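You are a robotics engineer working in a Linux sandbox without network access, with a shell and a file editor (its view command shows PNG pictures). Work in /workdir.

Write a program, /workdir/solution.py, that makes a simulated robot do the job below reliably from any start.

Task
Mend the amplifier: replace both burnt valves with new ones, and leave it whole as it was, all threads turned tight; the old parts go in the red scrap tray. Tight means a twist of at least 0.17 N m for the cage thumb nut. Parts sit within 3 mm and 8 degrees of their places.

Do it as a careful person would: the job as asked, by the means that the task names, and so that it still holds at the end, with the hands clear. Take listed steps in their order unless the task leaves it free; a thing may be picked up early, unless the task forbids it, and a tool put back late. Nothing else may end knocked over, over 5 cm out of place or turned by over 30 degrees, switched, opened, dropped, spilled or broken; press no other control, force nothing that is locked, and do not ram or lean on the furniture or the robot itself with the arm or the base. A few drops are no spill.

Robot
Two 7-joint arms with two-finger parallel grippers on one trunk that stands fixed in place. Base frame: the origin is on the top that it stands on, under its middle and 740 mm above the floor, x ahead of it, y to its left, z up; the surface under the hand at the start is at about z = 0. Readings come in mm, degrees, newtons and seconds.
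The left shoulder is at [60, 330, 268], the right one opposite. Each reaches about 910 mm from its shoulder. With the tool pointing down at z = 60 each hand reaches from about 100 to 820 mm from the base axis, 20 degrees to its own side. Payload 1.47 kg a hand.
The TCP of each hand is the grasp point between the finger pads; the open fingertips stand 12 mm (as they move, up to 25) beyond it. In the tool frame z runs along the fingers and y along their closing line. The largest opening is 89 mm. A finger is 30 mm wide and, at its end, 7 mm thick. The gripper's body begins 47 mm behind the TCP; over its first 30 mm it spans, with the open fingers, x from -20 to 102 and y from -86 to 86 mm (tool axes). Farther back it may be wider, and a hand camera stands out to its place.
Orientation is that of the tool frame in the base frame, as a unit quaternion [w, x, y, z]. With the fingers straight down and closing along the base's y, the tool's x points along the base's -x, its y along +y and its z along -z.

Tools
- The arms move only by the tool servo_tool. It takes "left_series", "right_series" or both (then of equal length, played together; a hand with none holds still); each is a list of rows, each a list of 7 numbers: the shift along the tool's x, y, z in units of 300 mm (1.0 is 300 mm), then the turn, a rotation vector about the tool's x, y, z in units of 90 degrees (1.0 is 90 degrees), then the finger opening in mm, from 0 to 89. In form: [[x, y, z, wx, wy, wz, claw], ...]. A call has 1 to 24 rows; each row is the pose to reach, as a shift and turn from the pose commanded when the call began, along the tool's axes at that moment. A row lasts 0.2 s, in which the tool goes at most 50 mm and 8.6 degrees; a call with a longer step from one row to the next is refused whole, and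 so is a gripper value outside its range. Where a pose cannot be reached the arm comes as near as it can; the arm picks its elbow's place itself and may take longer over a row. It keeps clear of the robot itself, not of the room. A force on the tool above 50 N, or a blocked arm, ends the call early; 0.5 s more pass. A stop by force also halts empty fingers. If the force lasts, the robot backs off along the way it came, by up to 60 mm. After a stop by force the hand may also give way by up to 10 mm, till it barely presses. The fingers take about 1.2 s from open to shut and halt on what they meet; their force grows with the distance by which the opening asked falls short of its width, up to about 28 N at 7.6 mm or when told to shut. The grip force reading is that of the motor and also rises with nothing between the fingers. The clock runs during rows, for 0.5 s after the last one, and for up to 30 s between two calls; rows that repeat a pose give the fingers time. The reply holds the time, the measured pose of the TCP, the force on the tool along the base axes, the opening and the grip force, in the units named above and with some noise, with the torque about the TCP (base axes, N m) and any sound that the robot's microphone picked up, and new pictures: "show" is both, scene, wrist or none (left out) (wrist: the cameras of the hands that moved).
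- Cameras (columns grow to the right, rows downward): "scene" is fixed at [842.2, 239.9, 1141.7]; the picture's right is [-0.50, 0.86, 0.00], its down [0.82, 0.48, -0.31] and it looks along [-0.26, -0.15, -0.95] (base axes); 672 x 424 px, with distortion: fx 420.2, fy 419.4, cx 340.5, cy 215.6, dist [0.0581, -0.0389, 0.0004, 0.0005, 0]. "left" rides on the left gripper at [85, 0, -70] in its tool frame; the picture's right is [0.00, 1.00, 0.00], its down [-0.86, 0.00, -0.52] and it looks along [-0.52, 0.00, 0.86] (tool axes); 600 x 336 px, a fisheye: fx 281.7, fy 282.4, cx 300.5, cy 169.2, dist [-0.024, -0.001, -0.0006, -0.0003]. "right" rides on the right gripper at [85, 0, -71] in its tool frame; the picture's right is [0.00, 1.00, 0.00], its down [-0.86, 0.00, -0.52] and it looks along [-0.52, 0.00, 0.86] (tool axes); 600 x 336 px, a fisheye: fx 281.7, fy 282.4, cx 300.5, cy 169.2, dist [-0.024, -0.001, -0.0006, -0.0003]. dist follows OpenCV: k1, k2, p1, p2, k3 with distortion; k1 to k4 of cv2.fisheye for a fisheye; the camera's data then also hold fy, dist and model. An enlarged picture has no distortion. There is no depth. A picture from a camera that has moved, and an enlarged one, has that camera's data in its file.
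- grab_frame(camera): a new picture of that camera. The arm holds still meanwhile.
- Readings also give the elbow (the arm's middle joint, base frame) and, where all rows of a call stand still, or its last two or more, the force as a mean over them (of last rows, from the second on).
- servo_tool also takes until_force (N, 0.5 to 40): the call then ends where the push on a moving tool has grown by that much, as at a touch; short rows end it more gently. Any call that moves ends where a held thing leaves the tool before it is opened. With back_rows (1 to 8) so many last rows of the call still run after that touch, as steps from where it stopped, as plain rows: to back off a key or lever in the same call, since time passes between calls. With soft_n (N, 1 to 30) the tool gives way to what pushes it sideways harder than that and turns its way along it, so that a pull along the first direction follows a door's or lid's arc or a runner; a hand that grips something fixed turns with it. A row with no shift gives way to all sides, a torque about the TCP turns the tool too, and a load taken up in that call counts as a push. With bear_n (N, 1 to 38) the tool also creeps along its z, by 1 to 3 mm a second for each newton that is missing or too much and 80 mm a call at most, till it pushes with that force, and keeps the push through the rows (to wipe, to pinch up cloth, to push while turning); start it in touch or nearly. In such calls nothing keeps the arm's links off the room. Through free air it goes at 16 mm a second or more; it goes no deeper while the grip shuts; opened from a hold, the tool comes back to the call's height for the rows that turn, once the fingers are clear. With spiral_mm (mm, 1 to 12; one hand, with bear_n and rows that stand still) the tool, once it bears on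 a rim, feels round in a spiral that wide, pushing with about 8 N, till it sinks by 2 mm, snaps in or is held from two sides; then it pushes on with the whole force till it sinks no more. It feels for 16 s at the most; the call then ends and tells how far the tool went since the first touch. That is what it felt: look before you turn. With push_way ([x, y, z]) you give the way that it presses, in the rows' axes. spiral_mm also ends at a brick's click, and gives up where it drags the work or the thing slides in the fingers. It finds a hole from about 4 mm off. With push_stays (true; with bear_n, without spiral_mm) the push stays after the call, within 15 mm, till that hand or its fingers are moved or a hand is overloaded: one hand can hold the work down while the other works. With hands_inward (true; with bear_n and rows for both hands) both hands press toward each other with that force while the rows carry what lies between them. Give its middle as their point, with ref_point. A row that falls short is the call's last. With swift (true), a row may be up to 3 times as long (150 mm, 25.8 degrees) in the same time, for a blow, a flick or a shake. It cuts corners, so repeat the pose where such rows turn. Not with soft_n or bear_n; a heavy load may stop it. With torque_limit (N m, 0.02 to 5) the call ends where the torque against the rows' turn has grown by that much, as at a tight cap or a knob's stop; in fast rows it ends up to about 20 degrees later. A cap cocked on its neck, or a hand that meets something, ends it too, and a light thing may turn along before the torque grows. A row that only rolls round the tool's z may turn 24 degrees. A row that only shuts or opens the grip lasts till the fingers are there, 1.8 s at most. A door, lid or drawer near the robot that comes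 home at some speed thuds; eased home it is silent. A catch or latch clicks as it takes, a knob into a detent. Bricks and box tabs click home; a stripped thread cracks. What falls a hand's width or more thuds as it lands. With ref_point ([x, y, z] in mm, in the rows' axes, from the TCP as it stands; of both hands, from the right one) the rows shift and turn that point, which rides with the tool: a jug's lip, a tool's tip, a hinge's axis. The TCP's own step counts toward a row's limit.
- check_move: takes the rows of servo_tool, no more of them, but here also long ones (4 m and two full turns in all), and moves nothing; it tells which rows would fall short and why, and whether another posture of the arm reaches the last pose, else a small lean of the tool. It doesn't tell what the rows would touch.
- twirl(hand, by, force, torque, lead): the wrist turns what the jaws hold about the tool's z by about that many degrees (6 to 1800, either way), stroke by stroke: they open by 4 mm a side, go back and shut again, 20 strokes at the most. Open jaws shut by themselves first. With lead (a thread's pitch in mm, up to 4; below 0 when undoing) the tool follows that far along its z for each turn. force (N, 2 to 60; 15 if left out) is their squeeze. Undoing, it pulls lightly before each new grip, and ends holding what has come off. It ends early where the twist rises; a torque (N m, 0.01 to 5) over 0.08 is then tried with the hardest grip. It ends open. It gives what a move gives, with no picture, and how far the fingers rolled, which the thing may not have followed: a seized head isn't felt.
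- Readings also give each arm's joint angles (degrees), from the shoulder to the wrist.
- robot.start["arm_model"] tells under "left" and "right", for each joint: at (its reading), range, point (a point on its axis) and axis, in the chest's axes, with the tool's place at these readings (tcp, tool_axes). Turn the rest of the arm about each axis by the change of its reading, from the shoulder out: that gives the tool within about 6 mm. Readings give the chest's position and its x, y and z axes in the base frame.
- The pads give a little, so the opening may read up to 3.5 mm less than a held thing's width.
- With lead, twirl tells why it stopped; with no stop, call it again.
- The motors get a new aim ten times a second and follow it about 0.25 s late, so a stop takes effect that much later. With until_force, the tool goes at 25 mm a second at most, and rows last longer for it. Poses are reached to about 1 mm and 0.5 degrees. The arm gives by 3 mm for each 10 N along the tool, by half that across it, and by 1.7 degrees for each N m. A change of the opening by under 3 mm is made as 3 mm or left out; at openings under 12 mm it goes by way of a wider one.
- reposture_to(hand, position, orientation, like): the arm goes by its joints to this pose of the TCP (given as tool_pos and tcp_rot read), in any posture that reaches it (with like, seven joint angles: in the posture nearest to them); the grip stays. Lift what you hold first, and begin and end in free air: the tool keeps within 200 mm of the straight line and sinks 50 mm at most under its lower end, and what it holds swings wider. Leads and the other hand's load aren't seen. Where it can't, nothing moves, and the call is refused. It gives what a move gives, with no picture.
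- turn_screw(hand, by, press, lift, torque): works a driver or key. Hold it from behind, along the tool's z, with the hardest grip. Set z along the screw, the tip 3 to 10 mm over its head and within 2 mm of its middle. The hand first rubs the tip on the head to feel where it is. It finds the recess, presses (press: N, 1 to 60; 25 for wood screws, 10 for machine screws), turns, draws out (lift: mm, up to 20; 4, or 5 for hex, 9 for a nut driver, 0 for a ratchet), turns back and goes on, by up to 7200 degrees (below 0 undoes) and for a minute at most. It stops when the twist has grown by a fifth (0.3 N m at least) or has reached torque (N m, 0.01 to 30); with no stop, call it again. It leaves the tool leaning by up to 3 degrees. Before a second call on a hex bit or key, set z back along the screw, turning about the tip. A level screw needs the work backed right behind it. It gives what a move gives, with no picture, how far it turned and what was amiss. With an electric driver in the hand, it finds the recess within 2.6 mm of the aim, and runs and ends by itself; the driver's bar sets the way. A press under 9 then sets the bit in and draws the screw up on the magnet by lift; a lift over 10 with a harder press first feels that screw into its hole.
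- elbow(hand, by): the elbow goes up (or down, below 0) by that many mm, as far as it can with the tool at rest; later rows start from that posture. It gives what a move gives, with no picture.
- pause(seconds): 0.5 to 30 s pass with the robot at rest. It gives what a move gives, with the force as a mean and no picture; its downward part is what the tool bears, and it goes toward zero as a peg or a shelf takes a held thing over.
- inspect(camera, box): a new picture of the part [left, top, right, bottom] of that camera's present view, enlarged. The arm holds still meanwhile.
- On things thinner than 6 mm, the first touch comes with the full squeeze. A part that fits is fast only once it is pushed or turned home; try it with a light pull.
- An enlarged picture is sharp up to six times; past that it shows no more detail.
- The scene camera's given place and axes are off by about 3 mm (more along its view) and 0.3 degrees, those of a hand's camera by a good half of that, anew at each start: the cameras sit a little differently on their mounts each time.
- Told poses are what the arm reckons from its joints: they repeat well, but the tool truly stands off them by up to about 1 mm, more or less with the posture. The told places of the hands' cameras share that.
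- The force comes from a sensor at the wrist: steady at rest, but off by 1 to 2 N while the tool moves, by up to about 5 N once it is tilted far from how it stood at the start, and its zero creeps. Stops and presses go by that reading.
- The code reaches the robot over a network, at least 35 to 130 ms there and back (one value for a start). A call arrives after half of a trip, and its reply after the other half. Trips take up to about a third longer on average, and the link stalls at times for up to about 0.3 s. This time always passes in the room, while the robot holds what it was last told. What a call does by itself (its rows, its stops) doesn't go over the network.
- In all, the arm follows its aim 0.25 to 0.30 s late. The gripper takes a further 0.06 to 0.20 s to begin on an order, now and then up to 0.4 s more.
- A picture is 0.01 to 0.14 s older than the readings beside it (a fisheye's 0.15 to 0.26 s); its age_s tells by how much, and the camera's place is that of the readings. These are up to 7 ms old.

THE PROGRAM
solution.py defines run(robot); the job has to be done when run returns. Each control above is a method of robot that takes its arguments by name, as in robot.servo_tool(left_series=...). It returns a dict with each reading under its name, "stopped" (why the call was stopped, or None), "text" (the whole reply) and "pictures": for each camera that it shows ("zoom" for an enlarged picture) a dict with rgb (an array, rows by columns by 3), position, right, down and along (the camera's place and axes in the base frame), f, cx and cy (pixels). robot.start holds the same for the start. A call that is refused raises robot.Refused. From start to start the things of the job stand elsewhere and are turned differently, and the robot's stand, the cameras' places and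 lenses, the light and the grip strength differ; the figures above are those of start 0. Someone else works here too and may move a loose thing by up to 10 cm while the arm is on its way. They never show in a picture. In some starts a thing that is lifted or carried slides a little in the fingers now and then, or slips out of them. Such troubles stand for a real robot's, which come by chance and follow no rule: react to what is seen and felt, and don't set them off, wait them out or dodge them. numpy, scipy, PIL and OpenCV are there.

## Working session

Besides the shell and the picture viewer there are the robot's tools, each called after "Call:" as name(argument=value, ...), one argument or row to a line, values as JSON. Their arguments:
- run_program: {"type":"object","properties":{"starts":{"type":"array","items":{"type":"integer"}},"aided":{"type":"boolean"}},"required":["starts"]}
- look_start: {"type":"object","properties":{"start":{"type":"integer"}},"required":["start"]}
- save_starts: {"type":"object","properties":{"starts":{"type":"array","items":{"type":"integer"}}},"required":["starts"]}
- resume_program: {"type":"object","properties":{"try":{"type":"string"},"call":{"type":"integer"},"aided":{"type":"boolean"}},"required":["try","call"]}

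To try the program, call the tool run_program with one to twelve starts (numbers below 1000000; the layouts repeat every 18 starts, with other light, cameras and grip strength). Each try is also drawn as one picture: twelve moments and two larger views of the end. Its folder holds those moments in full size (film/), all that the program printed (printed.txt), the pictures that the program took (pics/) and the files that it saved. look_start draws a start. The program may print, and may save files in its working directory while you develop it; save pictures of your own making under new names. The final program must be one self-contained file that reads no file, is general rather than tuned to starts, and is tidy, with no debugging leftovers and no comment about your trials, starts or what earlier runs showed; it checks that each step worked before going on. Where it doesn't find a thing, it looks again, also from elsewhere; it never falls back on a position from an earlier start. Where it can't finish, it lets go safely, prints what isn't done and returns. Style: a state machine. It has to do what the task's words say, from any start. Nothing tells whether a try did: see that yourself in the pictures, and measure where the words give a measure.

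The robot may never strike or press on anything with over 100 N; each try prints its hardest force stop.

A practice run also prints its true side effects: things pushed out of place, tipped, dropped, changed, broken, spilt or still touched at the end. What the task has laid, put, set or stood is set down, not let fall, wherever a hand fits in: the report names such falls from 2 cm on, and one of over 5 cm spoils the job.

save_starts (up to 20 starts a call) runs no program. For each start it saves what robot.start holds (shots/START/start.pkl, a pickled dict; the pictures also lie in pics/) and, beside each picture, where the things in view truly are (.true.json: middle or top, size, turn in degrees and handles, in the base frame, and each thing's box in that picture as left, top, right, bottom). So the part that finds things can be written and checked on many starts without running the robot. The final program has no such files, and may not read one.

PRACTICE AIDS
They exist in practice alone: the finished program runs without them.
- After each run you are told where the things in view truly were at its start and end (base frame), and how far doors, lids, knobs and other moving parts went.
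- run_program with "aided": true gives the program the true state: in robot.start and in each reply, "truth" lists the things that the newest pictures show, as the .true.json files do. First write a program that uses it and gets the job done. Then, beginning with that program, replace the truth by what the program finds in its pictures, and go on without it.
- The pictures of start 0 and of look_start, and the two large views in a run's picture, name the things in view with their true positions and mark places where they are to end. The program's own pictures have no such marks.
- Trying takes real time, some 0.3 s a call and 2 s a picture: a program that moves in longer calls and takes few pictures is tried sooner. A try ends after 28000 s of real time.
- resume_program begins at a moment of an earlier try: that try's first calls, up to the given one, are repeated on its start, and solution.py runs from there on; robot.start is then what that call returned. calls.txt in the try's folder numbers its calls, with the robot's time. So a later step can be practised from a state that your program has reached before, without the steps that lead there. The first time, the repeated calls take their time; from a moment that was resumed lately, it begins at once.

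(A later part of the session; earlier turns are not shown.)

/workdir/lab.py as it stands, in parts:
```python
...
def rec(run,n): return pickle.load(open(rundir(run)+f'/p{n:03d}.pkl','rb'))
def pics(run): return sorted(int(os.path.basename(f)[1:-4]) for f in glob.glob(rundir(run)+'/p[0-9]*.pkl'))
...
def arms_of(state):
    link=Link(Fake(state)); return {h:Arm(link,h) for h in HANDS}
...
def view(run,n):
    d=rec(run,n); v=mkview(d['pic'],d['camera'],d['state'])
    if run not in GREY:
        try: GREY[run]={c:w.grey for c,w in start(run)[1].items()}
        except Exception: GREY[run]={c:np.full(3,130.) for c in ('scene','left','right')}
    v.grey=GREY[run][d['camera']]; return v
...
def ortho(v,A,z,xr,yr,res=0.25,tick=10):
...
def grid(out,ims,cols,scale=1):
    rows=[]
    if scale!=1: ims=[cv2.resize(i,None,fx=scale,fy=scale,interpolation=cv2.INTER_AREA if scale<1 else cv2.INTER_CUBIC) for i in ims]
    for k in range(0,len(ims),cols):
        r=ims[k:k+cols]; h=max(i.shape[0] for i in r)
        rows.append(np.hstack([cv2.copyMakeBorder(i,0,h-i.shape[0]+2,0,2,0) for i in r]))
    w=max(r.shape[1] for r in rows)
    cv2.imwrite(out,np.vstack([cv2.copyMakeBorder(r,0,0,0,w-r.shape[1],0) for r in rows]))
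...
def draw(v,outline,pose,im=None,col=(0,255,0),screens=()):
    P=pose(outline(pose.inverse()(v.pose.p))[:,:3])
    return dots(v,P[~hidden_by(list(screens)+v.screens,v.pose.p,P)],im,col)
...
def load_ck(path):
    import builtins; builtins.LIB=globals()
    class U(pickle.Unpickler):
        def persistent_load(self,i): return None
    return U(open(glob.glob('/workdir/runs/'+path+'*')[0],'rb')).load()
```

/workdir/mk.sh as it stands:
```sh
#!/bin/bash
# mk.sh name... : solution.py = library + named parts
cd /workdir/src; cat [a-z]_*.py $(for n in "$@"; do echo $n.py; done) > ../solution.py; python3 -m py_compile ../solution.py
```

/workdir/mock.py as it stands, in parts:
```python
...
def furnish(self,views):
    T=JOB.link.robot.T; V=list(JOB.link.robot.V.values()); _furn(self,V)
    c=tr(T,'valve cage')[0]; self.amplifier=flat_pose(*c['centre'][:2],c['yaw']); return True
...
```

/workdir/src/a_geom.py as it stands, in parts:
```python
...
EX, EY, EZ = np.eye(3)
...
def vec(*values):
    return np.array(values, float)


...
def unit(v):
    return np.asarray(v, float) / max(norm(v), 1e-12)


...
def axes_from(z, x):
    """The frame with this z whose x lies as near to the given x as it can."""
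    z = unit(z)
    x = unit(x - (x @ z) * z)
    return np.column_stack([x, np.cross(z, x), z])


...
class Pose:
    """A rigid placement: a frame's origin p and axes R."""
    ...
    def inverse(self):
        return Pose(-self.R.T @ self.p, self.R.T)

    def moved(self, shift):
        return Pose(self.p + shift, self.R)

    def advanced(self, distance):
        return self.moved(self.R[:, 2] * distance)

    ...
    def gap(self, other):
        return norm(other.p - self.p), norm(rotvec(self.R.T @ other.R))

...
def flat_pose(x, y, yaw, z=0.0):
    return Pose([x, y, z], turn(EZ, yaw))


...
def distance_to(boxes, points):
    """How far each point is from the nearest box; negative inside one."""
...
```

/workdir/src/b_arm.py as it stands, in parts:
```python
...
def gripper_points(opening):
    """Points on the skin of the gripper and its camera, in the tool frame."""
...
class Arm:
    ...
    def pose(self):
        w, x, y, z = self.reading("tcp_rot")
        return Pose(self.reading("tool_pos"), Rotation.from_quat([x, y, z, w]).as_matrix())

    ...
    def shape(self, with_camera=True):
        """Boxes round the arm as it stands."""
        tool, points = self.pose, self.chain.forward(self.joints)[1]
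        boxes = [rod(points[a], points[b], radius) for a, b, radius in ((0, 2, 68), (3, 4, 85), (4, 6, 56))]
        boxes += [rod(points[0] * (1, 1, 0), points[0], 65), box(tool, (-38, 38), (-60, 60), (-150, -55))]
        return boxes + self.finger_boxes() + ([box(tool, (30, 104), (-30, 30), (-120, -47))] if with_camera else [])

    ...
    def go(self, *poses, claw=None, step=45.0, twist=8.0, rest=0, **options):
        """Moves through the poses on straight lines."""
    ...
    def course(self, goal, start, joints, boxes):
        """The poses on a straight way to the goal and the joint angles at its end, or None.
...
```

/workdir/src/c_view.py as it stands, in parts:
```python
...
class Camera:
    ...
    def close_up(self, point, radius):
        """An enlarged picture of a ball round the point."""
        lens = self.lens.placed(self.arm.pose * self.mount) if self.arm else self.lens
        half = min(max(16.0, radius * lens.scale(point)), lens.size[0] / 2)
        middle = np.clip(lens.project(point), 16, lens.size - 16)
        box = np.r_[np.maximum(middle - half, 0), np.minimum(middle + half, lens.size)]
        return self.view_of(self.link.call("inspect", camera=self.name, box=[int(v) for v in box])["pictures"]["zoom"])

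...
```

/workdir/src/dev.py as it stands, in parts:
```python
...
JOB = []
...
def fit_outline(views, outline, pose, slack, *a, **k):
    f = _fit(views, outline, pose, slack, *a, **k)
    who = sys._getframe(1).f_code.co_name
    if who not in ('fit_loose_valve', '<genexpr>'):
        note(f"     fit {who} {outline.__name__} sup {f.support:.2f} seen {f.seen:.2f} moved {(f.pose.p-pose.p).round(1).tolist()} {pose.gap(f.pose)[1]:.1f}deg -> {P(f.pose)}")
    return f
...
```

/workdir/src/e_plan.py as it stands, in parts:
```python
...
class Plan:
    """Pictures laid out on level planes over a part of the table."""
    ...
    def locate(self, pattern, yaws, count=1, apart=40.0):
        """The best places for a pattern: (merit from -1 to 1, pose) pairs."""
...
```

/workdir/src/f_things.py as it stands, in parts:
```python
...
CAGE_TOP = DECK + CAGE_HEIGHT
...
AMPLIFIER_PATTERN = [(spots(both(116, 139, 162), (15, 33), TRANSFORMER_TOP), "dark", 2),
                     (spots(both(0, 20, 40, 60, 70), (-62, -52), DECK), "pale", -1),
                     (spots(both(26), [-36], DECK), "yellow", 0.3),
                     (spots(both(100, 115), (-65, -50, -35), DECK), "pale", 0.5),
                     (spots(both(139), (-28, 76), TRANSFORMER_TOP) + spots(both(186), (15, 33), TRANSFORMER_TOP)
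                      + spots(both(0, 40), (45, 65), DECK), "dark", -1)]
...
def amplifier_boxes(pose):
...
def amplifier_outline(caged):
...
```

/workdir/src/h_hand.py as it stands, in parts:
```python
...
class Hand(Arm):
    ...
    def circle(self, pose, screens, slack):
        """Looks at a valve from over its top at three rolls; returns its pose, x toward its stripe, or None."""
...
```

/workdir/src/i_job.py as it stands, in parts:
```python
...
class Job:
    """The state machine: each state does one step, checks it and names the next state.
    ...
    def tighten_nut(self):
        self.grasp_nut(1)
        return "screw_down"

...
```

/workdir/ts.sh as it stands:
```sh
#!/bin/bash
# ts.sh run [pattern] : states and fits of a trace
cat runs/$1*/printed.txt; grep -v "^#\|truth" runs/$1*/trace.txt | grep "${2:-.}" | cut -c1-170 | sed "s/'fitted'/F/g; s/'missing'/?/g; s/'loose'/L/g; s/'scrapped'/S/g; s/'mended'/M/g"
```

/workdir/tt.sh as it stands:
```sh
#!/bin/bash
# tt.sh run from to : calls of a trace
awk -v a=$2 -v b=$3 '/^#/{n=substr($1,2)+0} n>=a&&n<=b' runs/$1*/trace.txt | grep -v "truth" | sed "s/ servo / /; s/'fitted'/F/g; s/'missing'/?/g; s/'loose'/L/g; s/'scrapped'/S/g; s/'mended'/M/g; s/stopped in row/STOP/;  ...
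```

Call:
resume_program(
  try="025_start98",
  call=59,
  aided=true,
)

```text
start 98: the program ran to its end; ended at 148 s after 21 calls; force stops 0; side effects: head nut1 is still touched; picture: runs/026_start98/film.png
truly, at the start (base frame, mm): amplifier chassis middle [463.0, 96.0, 77.0], turned 89.0 degrees; valve cage middle [456.0, 96.0, 96.0], turned 89.0 degrees; new valve middle [545.0, -296.0, 54.0], turned 95.0 degrees; new valve middle [659.0, -199.0, 15.0], turned -90.0 degrees; cage thumb nut middle [455.0, 28.0, 149.0], turned 89.0 degrees; cage thumb nut middle [457.0, 164.0, 149.0], turned 89.0 degrees; burnt valve middle [456.0, 70.0, 84.0], turned 89.0 degrees; burnt valve middle [456.0, 122.0, 84.0], turned 89.0 degrees; red scrap tray top [559.0, 403.0, 3.0], turned 90.0 degrees; amplifier leaflet middle [167.0, 6.0, 133.0], turned 91.0 degrees; valve block middle [542.0, -259.0, 12.0], turned 95.0 degrees
truly, at the end (base frame, mm): amplifier chassis middle [463.0, 96.0, 77.0], turned 89.0 degrees; valve cage middle [456.0, 96.0, 96.0], turned 89.0 degrees; new valve middle [545.0, -296.0, 54.0], turned 95.0 degrees; new valve middle [659.0, -199.0, 15.0], turned -90.0 degrees; cage thumb nut middle [455.0, 28.0, 149.0], turned 89.0 degrees; cage thumb nut middle [457.0, 164.0, 149.0], turned 34.0 degrees; burnt valve middle [456.0, 70.0, 84.0], turned 89.0 degrees; burnt valve middle [456.0, 122.0, 84.0], turned 89.0 degrees; red scrap tray top [559.0, 403.0, 3.0], turned 90.0 degrees; red scrap tray middle [559.0, 403.0, 15.0], turned 90.0 degrees; amplifier leaflet middle [177.0, 0.0, 133.0], turned 89.0 degrees; green band t-shirt middle [362.0, -544.0, 46.0], its own corners (two of the hem, then the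 upper outer ends) [[263.0, -501.0, 2.0], [295.0, -519.0, 1.0], [265.0, -583.0, 30.0], [265.0, -569.0, 4.0]], the middle of its top edge [420.0, -565.0, 79.0], 13% lying open; orange jack plug middle [298.0, 446.0, 16.0], turned 1.0 degrees; orange jack plug middle [264.0, 446.0, 16.0], turned 0.0 degrees; valve block middle [542.0, -259.0, 12.0], turned 95.0 degrees; blue jack plug middle [224.0, 446.0, 16.0], turned 178.0 degrees
[{'name': 'cage thumb nut', 'centre': [455.0, 28.0, 149.0], 'size': [25.0, 25.0, 12.0], 'yaw': 89.0, 'tilt': 0, 'foot_top_z': [143.0, 155.0]}, {'name': 'cage thumb nut', 'centre': [607.0, 109.0, 6.0], 'size': [25.0, 25.0, 12.0], 'yaw': -155.0, 'tilt': 180, 'foot_top_z': [0.0, 12.0]}]
rise -0.7240329200168105
[{'name': 'cage thumb nut', 'centre': [455.0, 28.0, 149.0], 'size': [25.0, 25.0, 12.0], 'yaw': 89.0, 'tilt': 0, 'foot_top_z': [143.0, 155.0]}, {'name': 'cage thumb nut', 'centre': [456.0, 164.0, 149.0], 'size': [25.0, 25.0, 12.0], 'yaw': 12.0, 'tilt': 180, 'foot_top_z': [143.0, 155.0]}]
pull [ 0.1  0.1 -0.4] [456.9 164.3 173. ] 2.475967079983178
torque [-0.01  0.03  0.01]
pull [ 0.4 -0.1 -0.4] [457.1 164.5 171.9] 1.379258162385355
[{'name': 'cage thumb nut', 'centre': [455.0, 28.0, 149.0], 'size': [25.0, 25.0, 12.0], 'yaw': 89.0, 'tilt': 0, 'foot_top_z': [143.0, 155.0]}, {'name': 'cage thumb nut', 'centre': [457.0, 164.0, 149.0], 'size': [25.0, 25.0, 12.0], 'yaw': 34.0, 'tilt': 180, 'foot_top_z': [143.0, 155.0]}]
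```

```bash
cd /workdir
cat > t31.py <<'E'
from lab import *
for run,ck,n,tool,F,T in (('025_start98','ck_124_scrap',128,[499.2,371.1,72.2],[3.6,27.0,-13.4],[1.22,-0.5,-0.61]),):
    job,_=load_ck(run+'/ck_133_check_tray')
    h=job.left; room=job.room
    print('aim',h.aim.p,h.aim.R.round(2).T,'pose',h.pose.p,h.pose.gap(h.aim), h.joints)
    skin=gripper_points(42)
    for back in (0,15,30,45):
        P=h.aim.advanced(45-back); d=distance_to(amplifier_boxes(room.amplifier),P(skin)); print(back,d.min().round(1),skin[d.argmin()].round())
    d=distance_to(amplifier_boxes(room.amplifier),h.pose(skin)); print('actual',d.min().round(1),skin[d.argmin()].round())
    F,T=np.array(F),np.array(T); r0=np.cross(F,T)/F.dot(F)*1000
    for t in range(-200,1,25):
        r=r0+t*unit(F); print(t,(h.pose.R.T@r).round(),room.amplifier.inverse()(h.pose.p+r).round())
import glob
for f in sorted(glob.glob('runs/025_start92/ck_*')): print(os.path.basename(f),end=' ')
E
python3 t31.py; echo; ./tt.sh 025_start92 115 121 200 | grep -v "fit "; ls runs/025_start98/film
```

```text
aim [500.47007998 347.96460923  78.14805277] [[ 0.15  0.56  0.82]
 [ 0.97 -0.25  0.  ]
 [ 0.21  0.79 -0.58]] pose [499.2 371.1  72.2] (23.9215120963224, 2.273838050894508) [-14.5  23.5  34.3 131.5 -77.1  74.1 150.5]
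0 3.8 [ -35.  -22. -150.]
15 1.6 [ -35.   22. -115.]
30 3.0 [ -38.    0. -115.]
45 6.1 [ -35.  -22. -115.]
actual -0.3 [ -38.    0. -115.]
-200 [ -67.   -1. -195.] [ 81.   6. 123.]
-175 [ -64.   -4. -170.] [104.   4. 112.]
-150 [ -61.   -6. -145.] [126.   1. 101.]
-125 [ -58.   -8. -120.] [148.  -2.  90.]
-100 [-55. -11. -96.] [170.  -5.  79.]
-75 [-52. -13. -71.] [193.  -7.  68.]
-50 [-49. -16. -46.] [215. -10.  57.]
-25 [-46. -18. -22.] [237. -13.  46.]
0 [-43. -20.   3.] [260. -16.  35.]
ck_000_survey.pkl ck_010_measure.pkl ck_018_undo_nut.pkl ck_038_park.pkl ck_044_undo_nut.pkl ck_064_park.pkl ck_071_lift_cage.pkl ck_079_park.pkl ck_086_pull_valve.pkl ck_093_scrap.pkl ck_101_check_tray.pkl ck_103_pull_valve.pkl ck_110_scrap.pkl ck_119_check_tray.pkl ck_121_search_block.pkl ck_121_search_seats.pkl ck_134_fetch_standing.pkl ck_147_plug.pkl ck_164_check_seat.pkl ck_165_fetch_lying.pkl ck_165_roll_away.pkl ck_173_find_again.pkl ck_177_fetch_lying.pkl ck_177_pick_up.pkl ck_184_hand_over.pkl ck_201_plug.pkl ck_217_check_seat.pkl ck_222_fetch_part.pkl ck_229_fit_cage.pkl ck_238_recover.pkl ck_241_survey.pkl ck_250_fit_cage.pkl ck_258_recover.pkl ck_261_survey.pkl ck_270_park.pkl ck_276_measure.pkl ck_278_recover.pkl ck_280_survey.pkl ck_290_search_near.pkl ck_290_search_seats.pkl ck_298_measure.pkl ck_302_recover.pkl ck_304_survey.pkl ck_313_search_near.pkl ck_313_search_seats.pkl ck_321_measure.pkl ck_325_recover.pkl ck_327_survey.pkl ck_336_search_near.pkl ck_336_search_seats.pkl ck_344_measure.pkl ck_348_recover.pkl ck_350_survey.pkl ck_359_search_near.pkl ck_359_search_seats.pkl ck_367_measure.pkl 
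#115 t=256.9 (11r) l[18] [624.9,377.7,81.6] F[0.1,0.4,0.0] T[-0.07,0.02,-0.01] op 28.5/27.7 j[49,40,-44,122]
#116 t=257.9 (2r) l[2] [624.7,377.4,67.3] F[0.3,0.4,-0.1] T[-0.07,0.04,0.01] op 28.5/28.1 j[49,42,-43,123]
#117 t=259.5 (4r) l[6] [625.2,378.1,53.0] F[0.0,0.6,0.5] T[-0.06,-0.01,-0.07] op 28.5/27.4 j[48,44,-43,124] until_force=2.5 STOP 5 : FORCE
#118 t=260.7 (3r) l[1] [625.2,378.1,52.9] F[0.0,0.5,0.3] T[-0.07,0.02,-0.03] op 43.2/0.0 j[48,44,-43,124]
#119 t=261.9 (2r) l[3] [611.6,365.0,77.2] F[6.0,23.1,-7.8] T[0.42,-0.17,-0.05] op 43.2/0.2 j[52,40,-44,124]
== check_tray (call 119) real 701s [L, L, L, S, S, ?, ?]
#120 t=264.7 (5r) l[11] [551.9,413.0,237.8] F[0.1,0.4,0.2] T[-0.05,0.01,-0.01] op 88.3/0.0 j[20,6,-31,-3]
#121 t=264.7 (1r) inspe left
      fit_loose_valve 1.00 [631.1,379.9,16.0] yaw -113.9 z[-0.339,-0.941,-0.02]
      fit_loose_valve 1.00 [558.6,415.3,11.5] yaw -143.8 z[-0.78,-0.619,-0.094]
== search_seats (call 121) real 708s [L, L, L, S, S, ?, ?]
== search_block (call 121) real 708s [L, L, L, S, S, ?, ?]
00_0s.png
01_33s.png
02_68s.png
03_109s.png
04_139s.png
05_194s.png
06_245s.png
07_342s.png
08_395s.png
09_518s.png
10_596s.png
11_684s.png
```

```bash
cd /workdir; cat > src/e17.py <<'E'
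def run(robot):
    pickle.dump(dict(robot.start), open('start.pkl', 'wb'))
    job = Job(robot); JOB[:] = [job]
    for hand, p, way in ((job.right, vec(560, -20, 380), 1), (job.left, vec(560, 20, 380), -1)):
        eye = job.scene.lens.pose.p
        ray = unit(p - way * 100 * EY - eye)
        z = unit(way * EY - (way * EY @ ray) * ray)
        if z[2] > 0: z = unit(way * EY - 0.1 * EZ)
        for x in (np.cross(ray, z) * np.sign(np.cross(ray, z)[0]), -ray):
            goal = Pose(p, axes_from(z, x))
            c = hand.course(goal, hand.aim, hand.joints, [])
            print(hand.side, c and c[1].round())
            if c:
                hand.go(*c[0], claw=42, rest=2)
                job.scene.close_up(hand.pose(EZ * -130), 190)
        c = hand.course(hand.home, hand.aim, hand.joints, [])
        if c: hand.go(*c[0])
E
./mk.sh dev e17
```

```text
(no output)
```

Call:
run_program(
  starts=[17],
)

```text
start 17: the program ran to its end; ended at 37 s after 12 calls; force stops 0; side effects: none; picture: runs/027_start17/film.png
truly, at the start (base frame, mm): amplifier chassis middle [658.0, 166.0, 77.0], turned 92.0 degrees; valve cage middle [651.0, 166.0, 96.0], turned 92.0 degrees; new valve middle [578.0, -137.0, 15.0], turned -7.0 degrees; new valve middle [690.0, -87.0, 15.0], turned -8.0 degrees; cage thumb nut middle [653.0, 98.0, 149.0], turned 92.0 degrees; cage thumb nut middle [649.0, 234.0, 149.0], turned 92.0 degrees; burnt valve middle [652.0, 140.0, 84.0], turned 92.0 degrees; burnt valve middle [650.0, 192.0, 84.0], turned 92.0 degrees; red scrap tray top [674.0, 464.0, 3.0], turned 98.0 degrees; amplifier leaflet middle [278.0, 229.0, 133.0], turned 96.0 degrees; green band t-shirt middle [461.0, -444.0, 46.0], its own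 corners (two of the hem, then the upper outer ends) [[363.0, -401.0, 2.0], [395.0, -420.0, 1.0], [365.0, -484.0, 30.0], [365.0, -469.0, 4.0]], the middle of its top edge [520.0, -465.0, 79.0], 13% lying open; orange jack plug middle [398.0, 546.0, 16.0], turned 1.0 degrees; orange jack plug middle [364.0, 546.0, 16.0], turned 0.0 degrees; blue jack plug middle [324.0, 546.0, 16.0], turned 178.0 degrees; blue jack plug middle [290.0, 546.0, 16.0], turned 1.0 degrees; pink jack plug middle [250.0, 546.0, 16.0], turned 178.0 degrees
truly, at the end (base frame, mm): amplifier chassis middle [658.0, 166.0, 77.0], turned 92.0 degrees; valve cage middle [651.0, 166.0, 96.0], turned 92.0 degrees; new valve middle [578.0, -137.0, 15.0], turned -7.0 degrees; new valve middle [690.0, -87.0, 15.0], turned -8.0 degrees; cage thumb nut middle [653.0, 98.0, 149.0], turned 92.0 degrees; cage thumb nut middle [649.0, 234.0, 149.0], turned 92.0 degrees; burnt valve middle [652.0, 140.0, 84.0], turned 92.0 degrees; burnt valve middle [650.0, 192.0, 84.0], turned 92.0 degrees; red scrap tray top [674.0, 464.0, 3.0], turned 98.0 degrees; green band t-shirt middle [461.0, -444.0, 46.0], its own corners (two of the hem, then the upper outer ends) [[363.0, -401.0, 2.0], [395.0, -420.0, 1.0], [365.0, -484.0, 30.0], [365.0, -469.0, 4.0]], the middle of its top edge [520.0, -465.0, 79.0], 13% lying open; amplifier leaflet middle [278.0, 229.0, 133.0], turned 96.0 degrees; orange jack plug middle [398.0, 546.0, 16.0], turned 1.0 degrees; orange jack plug middle [364.0, 546.0, 16.0], turned 0.0 degrees; blue jack plug middle [324.0, 546.0, 16.0], turned 178.0 degrees; blue jack plug middle [290.0, 546.0, 16.0], turned 1.0 degrees; pink jack plug middle [250.0, 546.0, 16.0], turned 178.0 degrees
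right [ 145. -112.  -52.  102.  -63.   68.   78.]
right [ 129.  -34. -102.  104.   47.   57.  -79.]
left [ 132. -104.  -69.  113.  -49.   41.   70.]
left [ 56.  16. -53. 110.  98.  90. -97.]
```

```bash
cd /workdir; cat > t32.py <<'E'
from lab import *
r='027_start17'; ims=[]
for n,h in zip(pics(r),('right','right','left','left')):
    v=view(r,n); tool=arms_of(rec(r,n)['state'])[h].pose
    ray=tool.R.T@unit(tool(EZ*-100)-v.pose.p); print(ray.round(2))
    # ortho in plane containing z and (x or y)
    side=EX if abs(ray[1])>abs(ray[0]) else EY
    A=tool*Pose((0,0,0),np.column_stack([EZ,side,np.cross(EZ,side)]))
    im=ortho(v,A,0,(-330,40),(-110,130),0.55,10)
    for p in gripper_points(42):
        cv2.circle(im,(int((p[2]+330)/.55),int((130-p@side)/.55)),1,(0,0,255),-1)
    ims.append(im)
grid('v/a.png',ims,2)
E
python3 t32.py
```

```text
[-0.  1. -0.]
[-1.  0. -0.]
[-0.   -0.99  0.11]
[-0.99  0.01  0.11]
```

View /workdir/v/a.png

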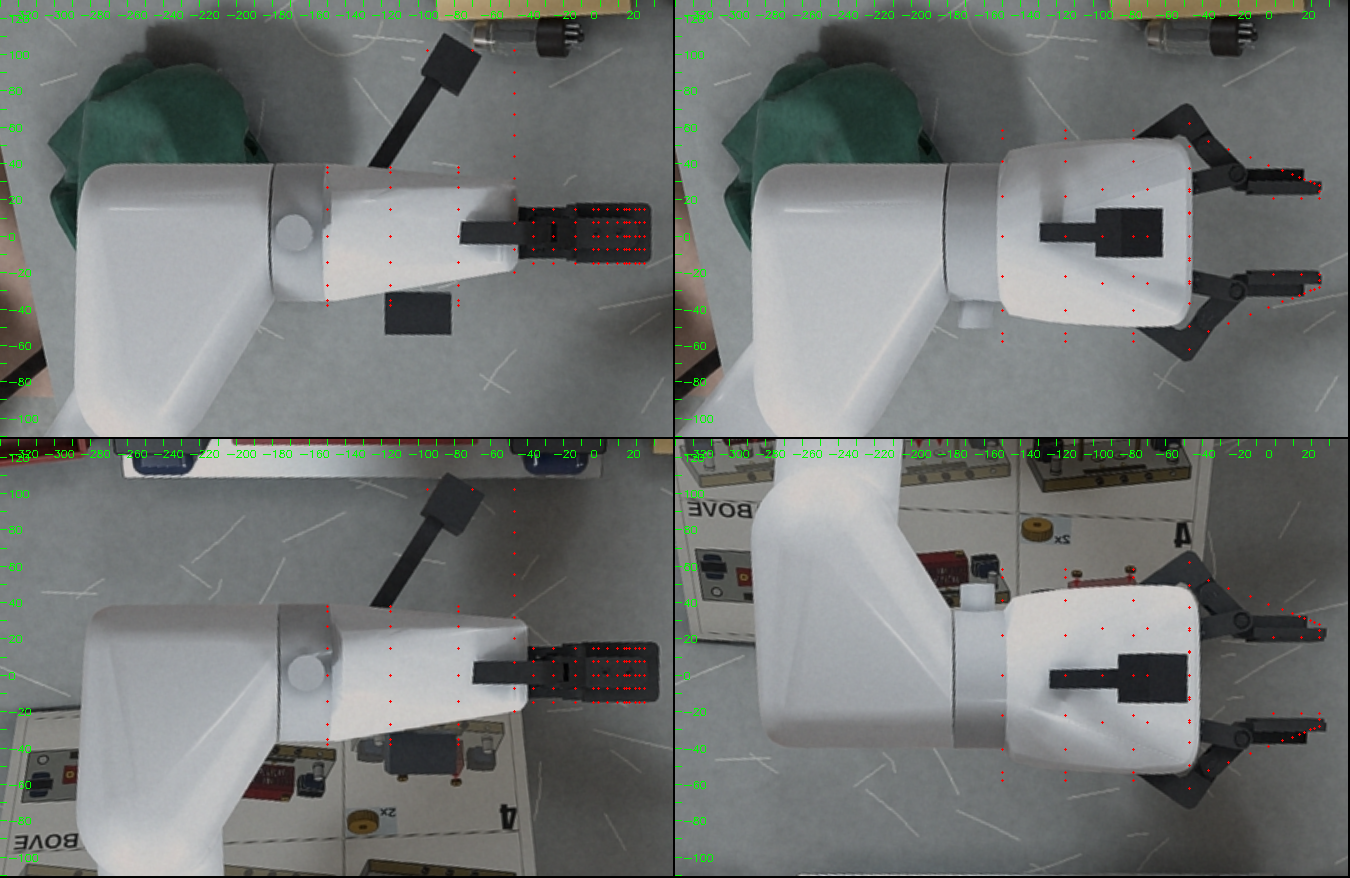

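```bash
cd /workdir; ./ts.sh 025_start92 "measure\|plug sock\|SETB\|see_load cage" | tail -32 | cut -c1-140; cat > t33.py <<'E'
from lab import *
ims=[]
for r,ns in (('025_start92',(278,300,302,323,325)),('025_start106',[n for n in pics('025_start106') if 178<n<188])):
    for n in ns:
        if n in pics(r):
            i=view(r,n).rgb[:,:,::-1]; i=cv2.resize(i,(400,int(400*i.shape[0]/i.shape[1]))); cv2.putText(i,str(n),(5,20),0,.6,(0,255,0),2); ims.append(i)
grid('v/a.png',ims,3)
E
python3 t33.py
```

```text
measure: the amplifier's posts do not match
measure: the amplifier's posts do not match
== measure (call 10) real 33s [F, F, F, F, F, ?, ?]
     fit measure nut_outline sup 0.79 seen 1.00 moved [1.4, 0.1, -0.0] 0.0deg -> [548.0,153.4,142.5] yaw 102.2 z[0.0,-0.0,1.0]
     fit measure nut_outline sup 0.71 seen 1.00 moved [1.0, -0.3, -0.0] 0.0deg -> [576.2,20.1,142.5] yaw 102.2 z[0.0,-0.0,1.0]
     fit see_load cage_outline sup 0.77 seen 0.89 moved [0.4, -1.5, -0.3] 0.5deg -> [562.9,84.6,167.5] yaw 102.3 z[0.001,0.01,1.0]
     fit plug socket_outline sup 0.92 seen 1.00 moved [-3.9, -3.8, -0.0] 0.9deg -> [552.9,108.4,54.0] yaw 12.9 z[-0.0,-0.0,1.0]
     fit plug socket_outline sup 0.82 seen 1.00 moved [-3.2, -4.6, 0.0] 0.9deg -> [564.4,56.7,54.0] yaw 12.9 z[0.0,-0.0,1.0]
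     fit see_load cage_outline sup 0.92 seen 0.88 moved [0.4, -0.3, -2.0] 0.3deg -> [563.6,87.4,169.5] yaw 101.8 z[0.003,0.005,1.0]
!! SETBACK fit_cage
     fit see_load cage_outline sup 0.74 seen 0.88 moved [-0.1, 0.5, 0.6] 0.5deg -> [561.1,86.4,172.4] yaw 101.9 z[-0.0,-0.01,1.0]
!! SETBACK fit_cage
     fit see_load cage_outline sup 0.88 seen 0.88 moved [0.0, -3.1, -2.6] 1.7deg -> [600.7,481.8,295.0] yaw -90.2 z[-0.001,0.037,0.999]
== measure (call 276) real 1359s [L, L, L, S, S, M, M]
     fit measure stud_outline sup 0.00 seen 1.00 moved [-1.5, 0.2, -0.0] 0.0deg -> [549.1,120.2,142.5] yaw 102.7 z[0.0,0.0,1.0]
!! SETBACK measure
== measure (call 298) real 1420s [L, L, L, S, S, M, M]
     fit measure stud_outline sup 0.66 seen 1.00 moved [10.4, -5.5, -0.0] 0.0deg -> [550.4,146.7,142.5] yaw 102.7 z[0.0,-0.0,1.0]
     fit measure stud_outline sup 0.98 seen 1.00 moved [3.8, -3.9, -0.0] 0.0deg -> [573.6,15.7,142.5] yaw 102.7 z[0.0,-0.0,1.0]
!! SETBACK measure
== measure (call 321) real 1489s [L, L, L, S, S, M, M]
     fit measure stud_outline sup 0.65 seen 1.00 moved [6.7, -5.6, -0.0] 0.0deg -> [546.6,146.6,142.5] yaw 102.7 z[0.0,-0.0,1.0]
     fit measure stud_outline sup 1.00 seen 1.00 moved [4.1, -4.1, -0.0] 0.0deg -> [574.0,15.5,142.5] yaw 102.7 z[0.0,-0.0,1.0]
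!! SETBACK measure
== measure (call 344) real 1550s [L, L, L, S, S, M, M]
     fit measure stud_outline sup 0.56 seen 1.00 moved [6.8, 0.8, 0.0] 0.0deg -> [546.8,153.0,142.5] yaw 102.7 z[0.0,-0.0,1.0]
     fit measure stud_outline sup 1.00 seen 1.00 moved [3.9, -3.8, -0.0] 0.0deg -> [573.8,15.7,142.5] yaw 102.7 z[0.0,-0.0,1.0]
!! SETBACK measure
== measure (call 367) real 1610s [L, L, L, S, S, M, M]
     fit measure stud_outline sup 0.65 seen 1.00 moved [10.2, -5.7, -0.0] 0.0deg -> [550.2,146.6,142.5] yaw 102.7 z[0.0,-0.0,1.0]
     fit measure stud_outline sup 0.98 seen 1.00 moved [3.8, -3.9, 0.0] 0.0deg -> [573.7,15.7,142.5] yaw 102.7 z[0.0,-0.0,1.0]
!! SETBACK measure
```

View /workdir/v/a.png

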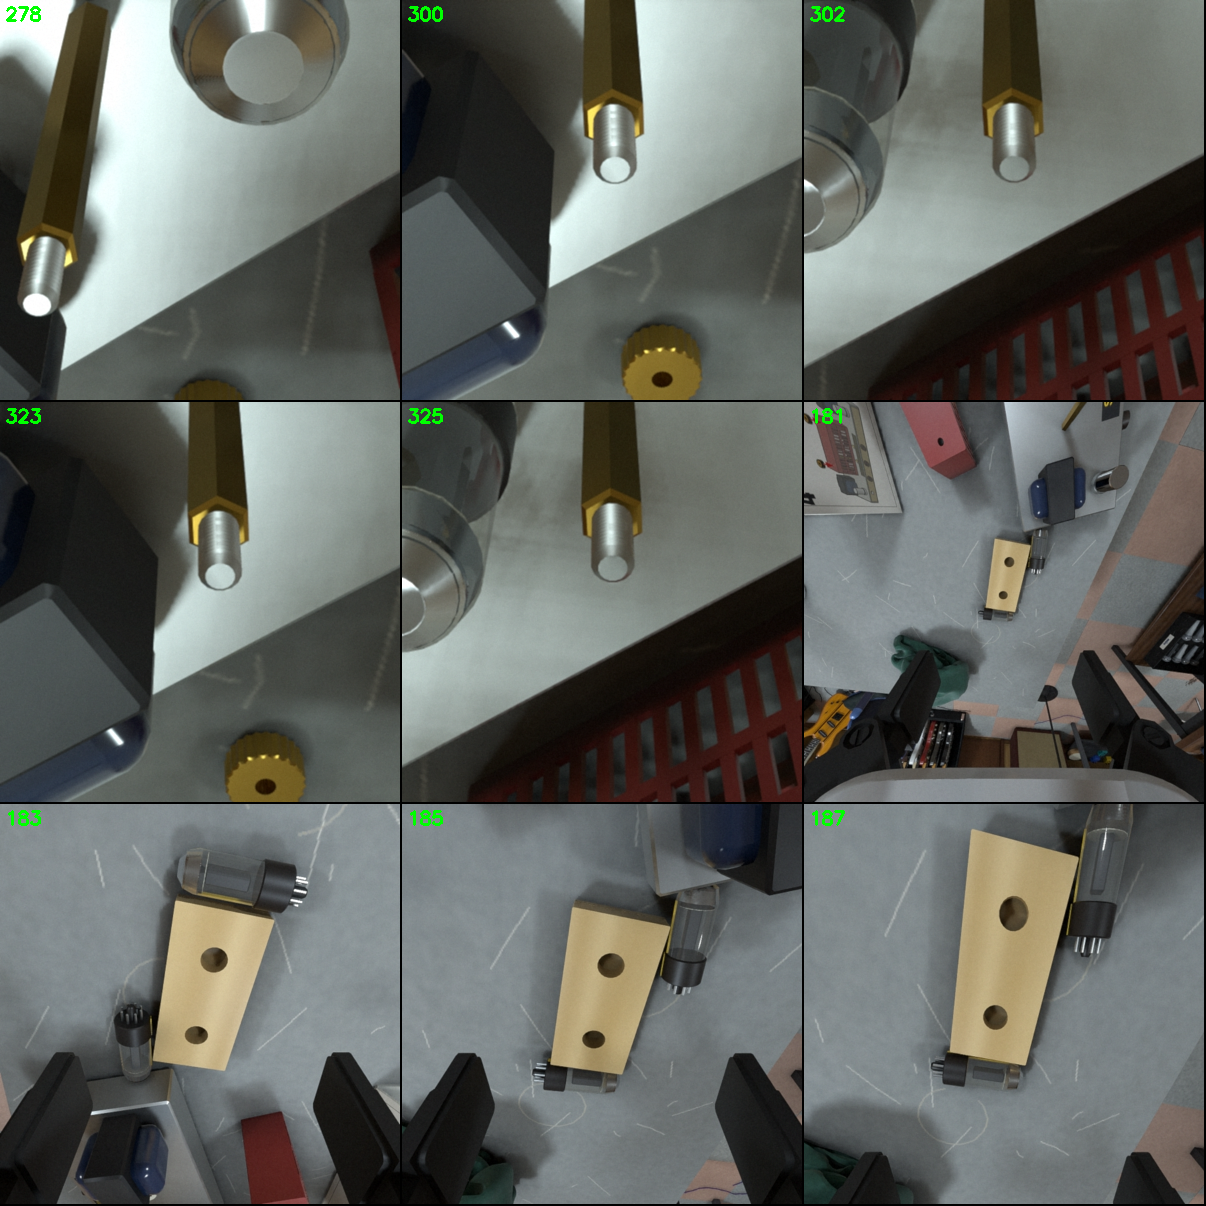

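```bash
cd /workdir; cat > t34.py <<'E'
from lab import *
r='025_start106'; P=flat_pose(581.7,-228,90.3); ims=[]
for n in (183,185,187):
    v=view(r,n)
    for sl in ([7,7,0,0,0,3],[7,7,5,0,0,3],[7,7,5,1,1,3]):
        f=fit_outline([v],block_outline,P,sl); print(n,sl,round(f.support,2),f.pose.p.round(1),round(f.pose.yaw,1),f.pose.R[:,2].round(3))
r='025_start92'
for n,p in ((300,(544.2,148.7)),(302,(573.6,15.7))):
    v=view(r,n); S=flat_pose(*p,102.7,CAGE_TOP)
    away=unit((S.p-v.pose.p)*(1,1,0)); A=Pose(S.p*(1,1,0),np.column_stack([np.cross(away,EZ),EZ,-away]))
    ims.append(ortho(v,A,0,(-15,15),(90,165),0.1,5))
grid('v/a.png',ims,2)
E
python3 t34.py
```

```text
183 [7, 7, 0, 0, 0, 3] 0.41 [ 579.5 -229.9    0. ] 90.8 [ 0. -0.  1.]
183 [7, 7, 5, 0, 0, 3] 1.0 [ 580.6 -232.1    5.1] 90.1 [0. 0. 1.]
183 [7, 7, 5, 1, 1, 3] 1.0 [ 580.7 -232.5    5.5] 90.1 [0.001 0.008 1.   ]
185 [7, 7, 0, 0, 0, 3] 0.44 [ 582.  -229.9   -0. ] 90.0 [0. 0. 1.]
185 [7, 7, 5, 0, 0, 3] 1.0 [ 580.5 -227.8    4.7] 90.0 [ 0. -0.  1.]
185 [7, 7, 5, 1, 1, 3] 1.0 [ 580.3 -227.4    5.3] 90.0 [ 0.007 -0.007  1.   ]
187 [7, 7, 0, 0, 0, 3] 0.55 [ 580.7 -229.3    0. ] 91.0 [ 0. -0.  1.]
187 [7, 7, 5, 0, 0, 3] 1.0 [ 580.8 -227.5    5.6] 90.1 [0. 0. 1.]
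187 [7, 7, 5, 1, 1, 3] 1.0 [ 580.8 -227.5    5.7] 90.1 [ 0.001 -0.012  1.   ]
```

View /workdir/v/a.png

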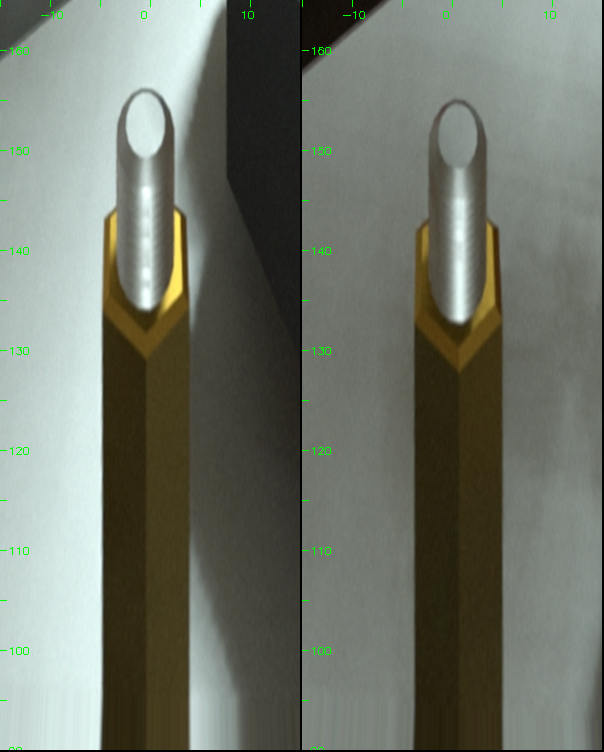

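```bash
cd /workdir; cat > t35.py <<'E'
from lab import *
r='025_start98'; job,_=load_ck(r+'/ck_170_survey'); room=job.room
views=[view(r,n) for n in (173,176,178,179)]
for v,n in zip(views,(173,176,178,179)):
    d=rec(r,n)
    if v.tool: v.pose=v.pose.moved(v.tool.R@d['error'][d['camera']])
plan=Plan(views,(520,0),(320,600),6.0)
for m,g in plan.locate(AMPLIFIER_PATTERN,np.arange(0,360,4),4,25): print(round(m,2),g.p,g.yaw)
T=flat_pose(448.9,77.9,90.9); ol=amplifier_outline(False)
room.furnish(views); print(room.amplifier.p,room.amplifier.yaw)
ims=[]
for v in views:
    for P in (T,room.amplifier): f=fit_outline([v],ol,P,[4,4,0,0,0,2],fine=1.0); print(round(f.support,2),round(f.seen,2),end=' | ')
    print()
    im=draw(v,ol,T); im=draw(v,ol,room.amplifier,im,(0,0,255)); ims.append(cv2.resize(im,(660,int(660*im.shape[0]/im.shape[1]))))
grid('v/a.png',ims,2)
E
python3 t35.py
```

```text
0.43 [478.  96.   0.] 92.0
0.39 [448.  96.   0.] 96.00000000000001
0.36 [ 376. -546.    0.] -131.99999999999997
0.34 [808. 486.   0.] -172.0
[ 4.79589321e+02  8.35148834e+01 -1.39493100e-08] 89.63647506203738
0.66 0.4 | 0.67 0.54 | 
0.8 1.0 | 0.58 1.0 | 
0.83 0.88 | 0.78 1.0 | 
0.92 1.0 | 0.61 1.0 | 
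```

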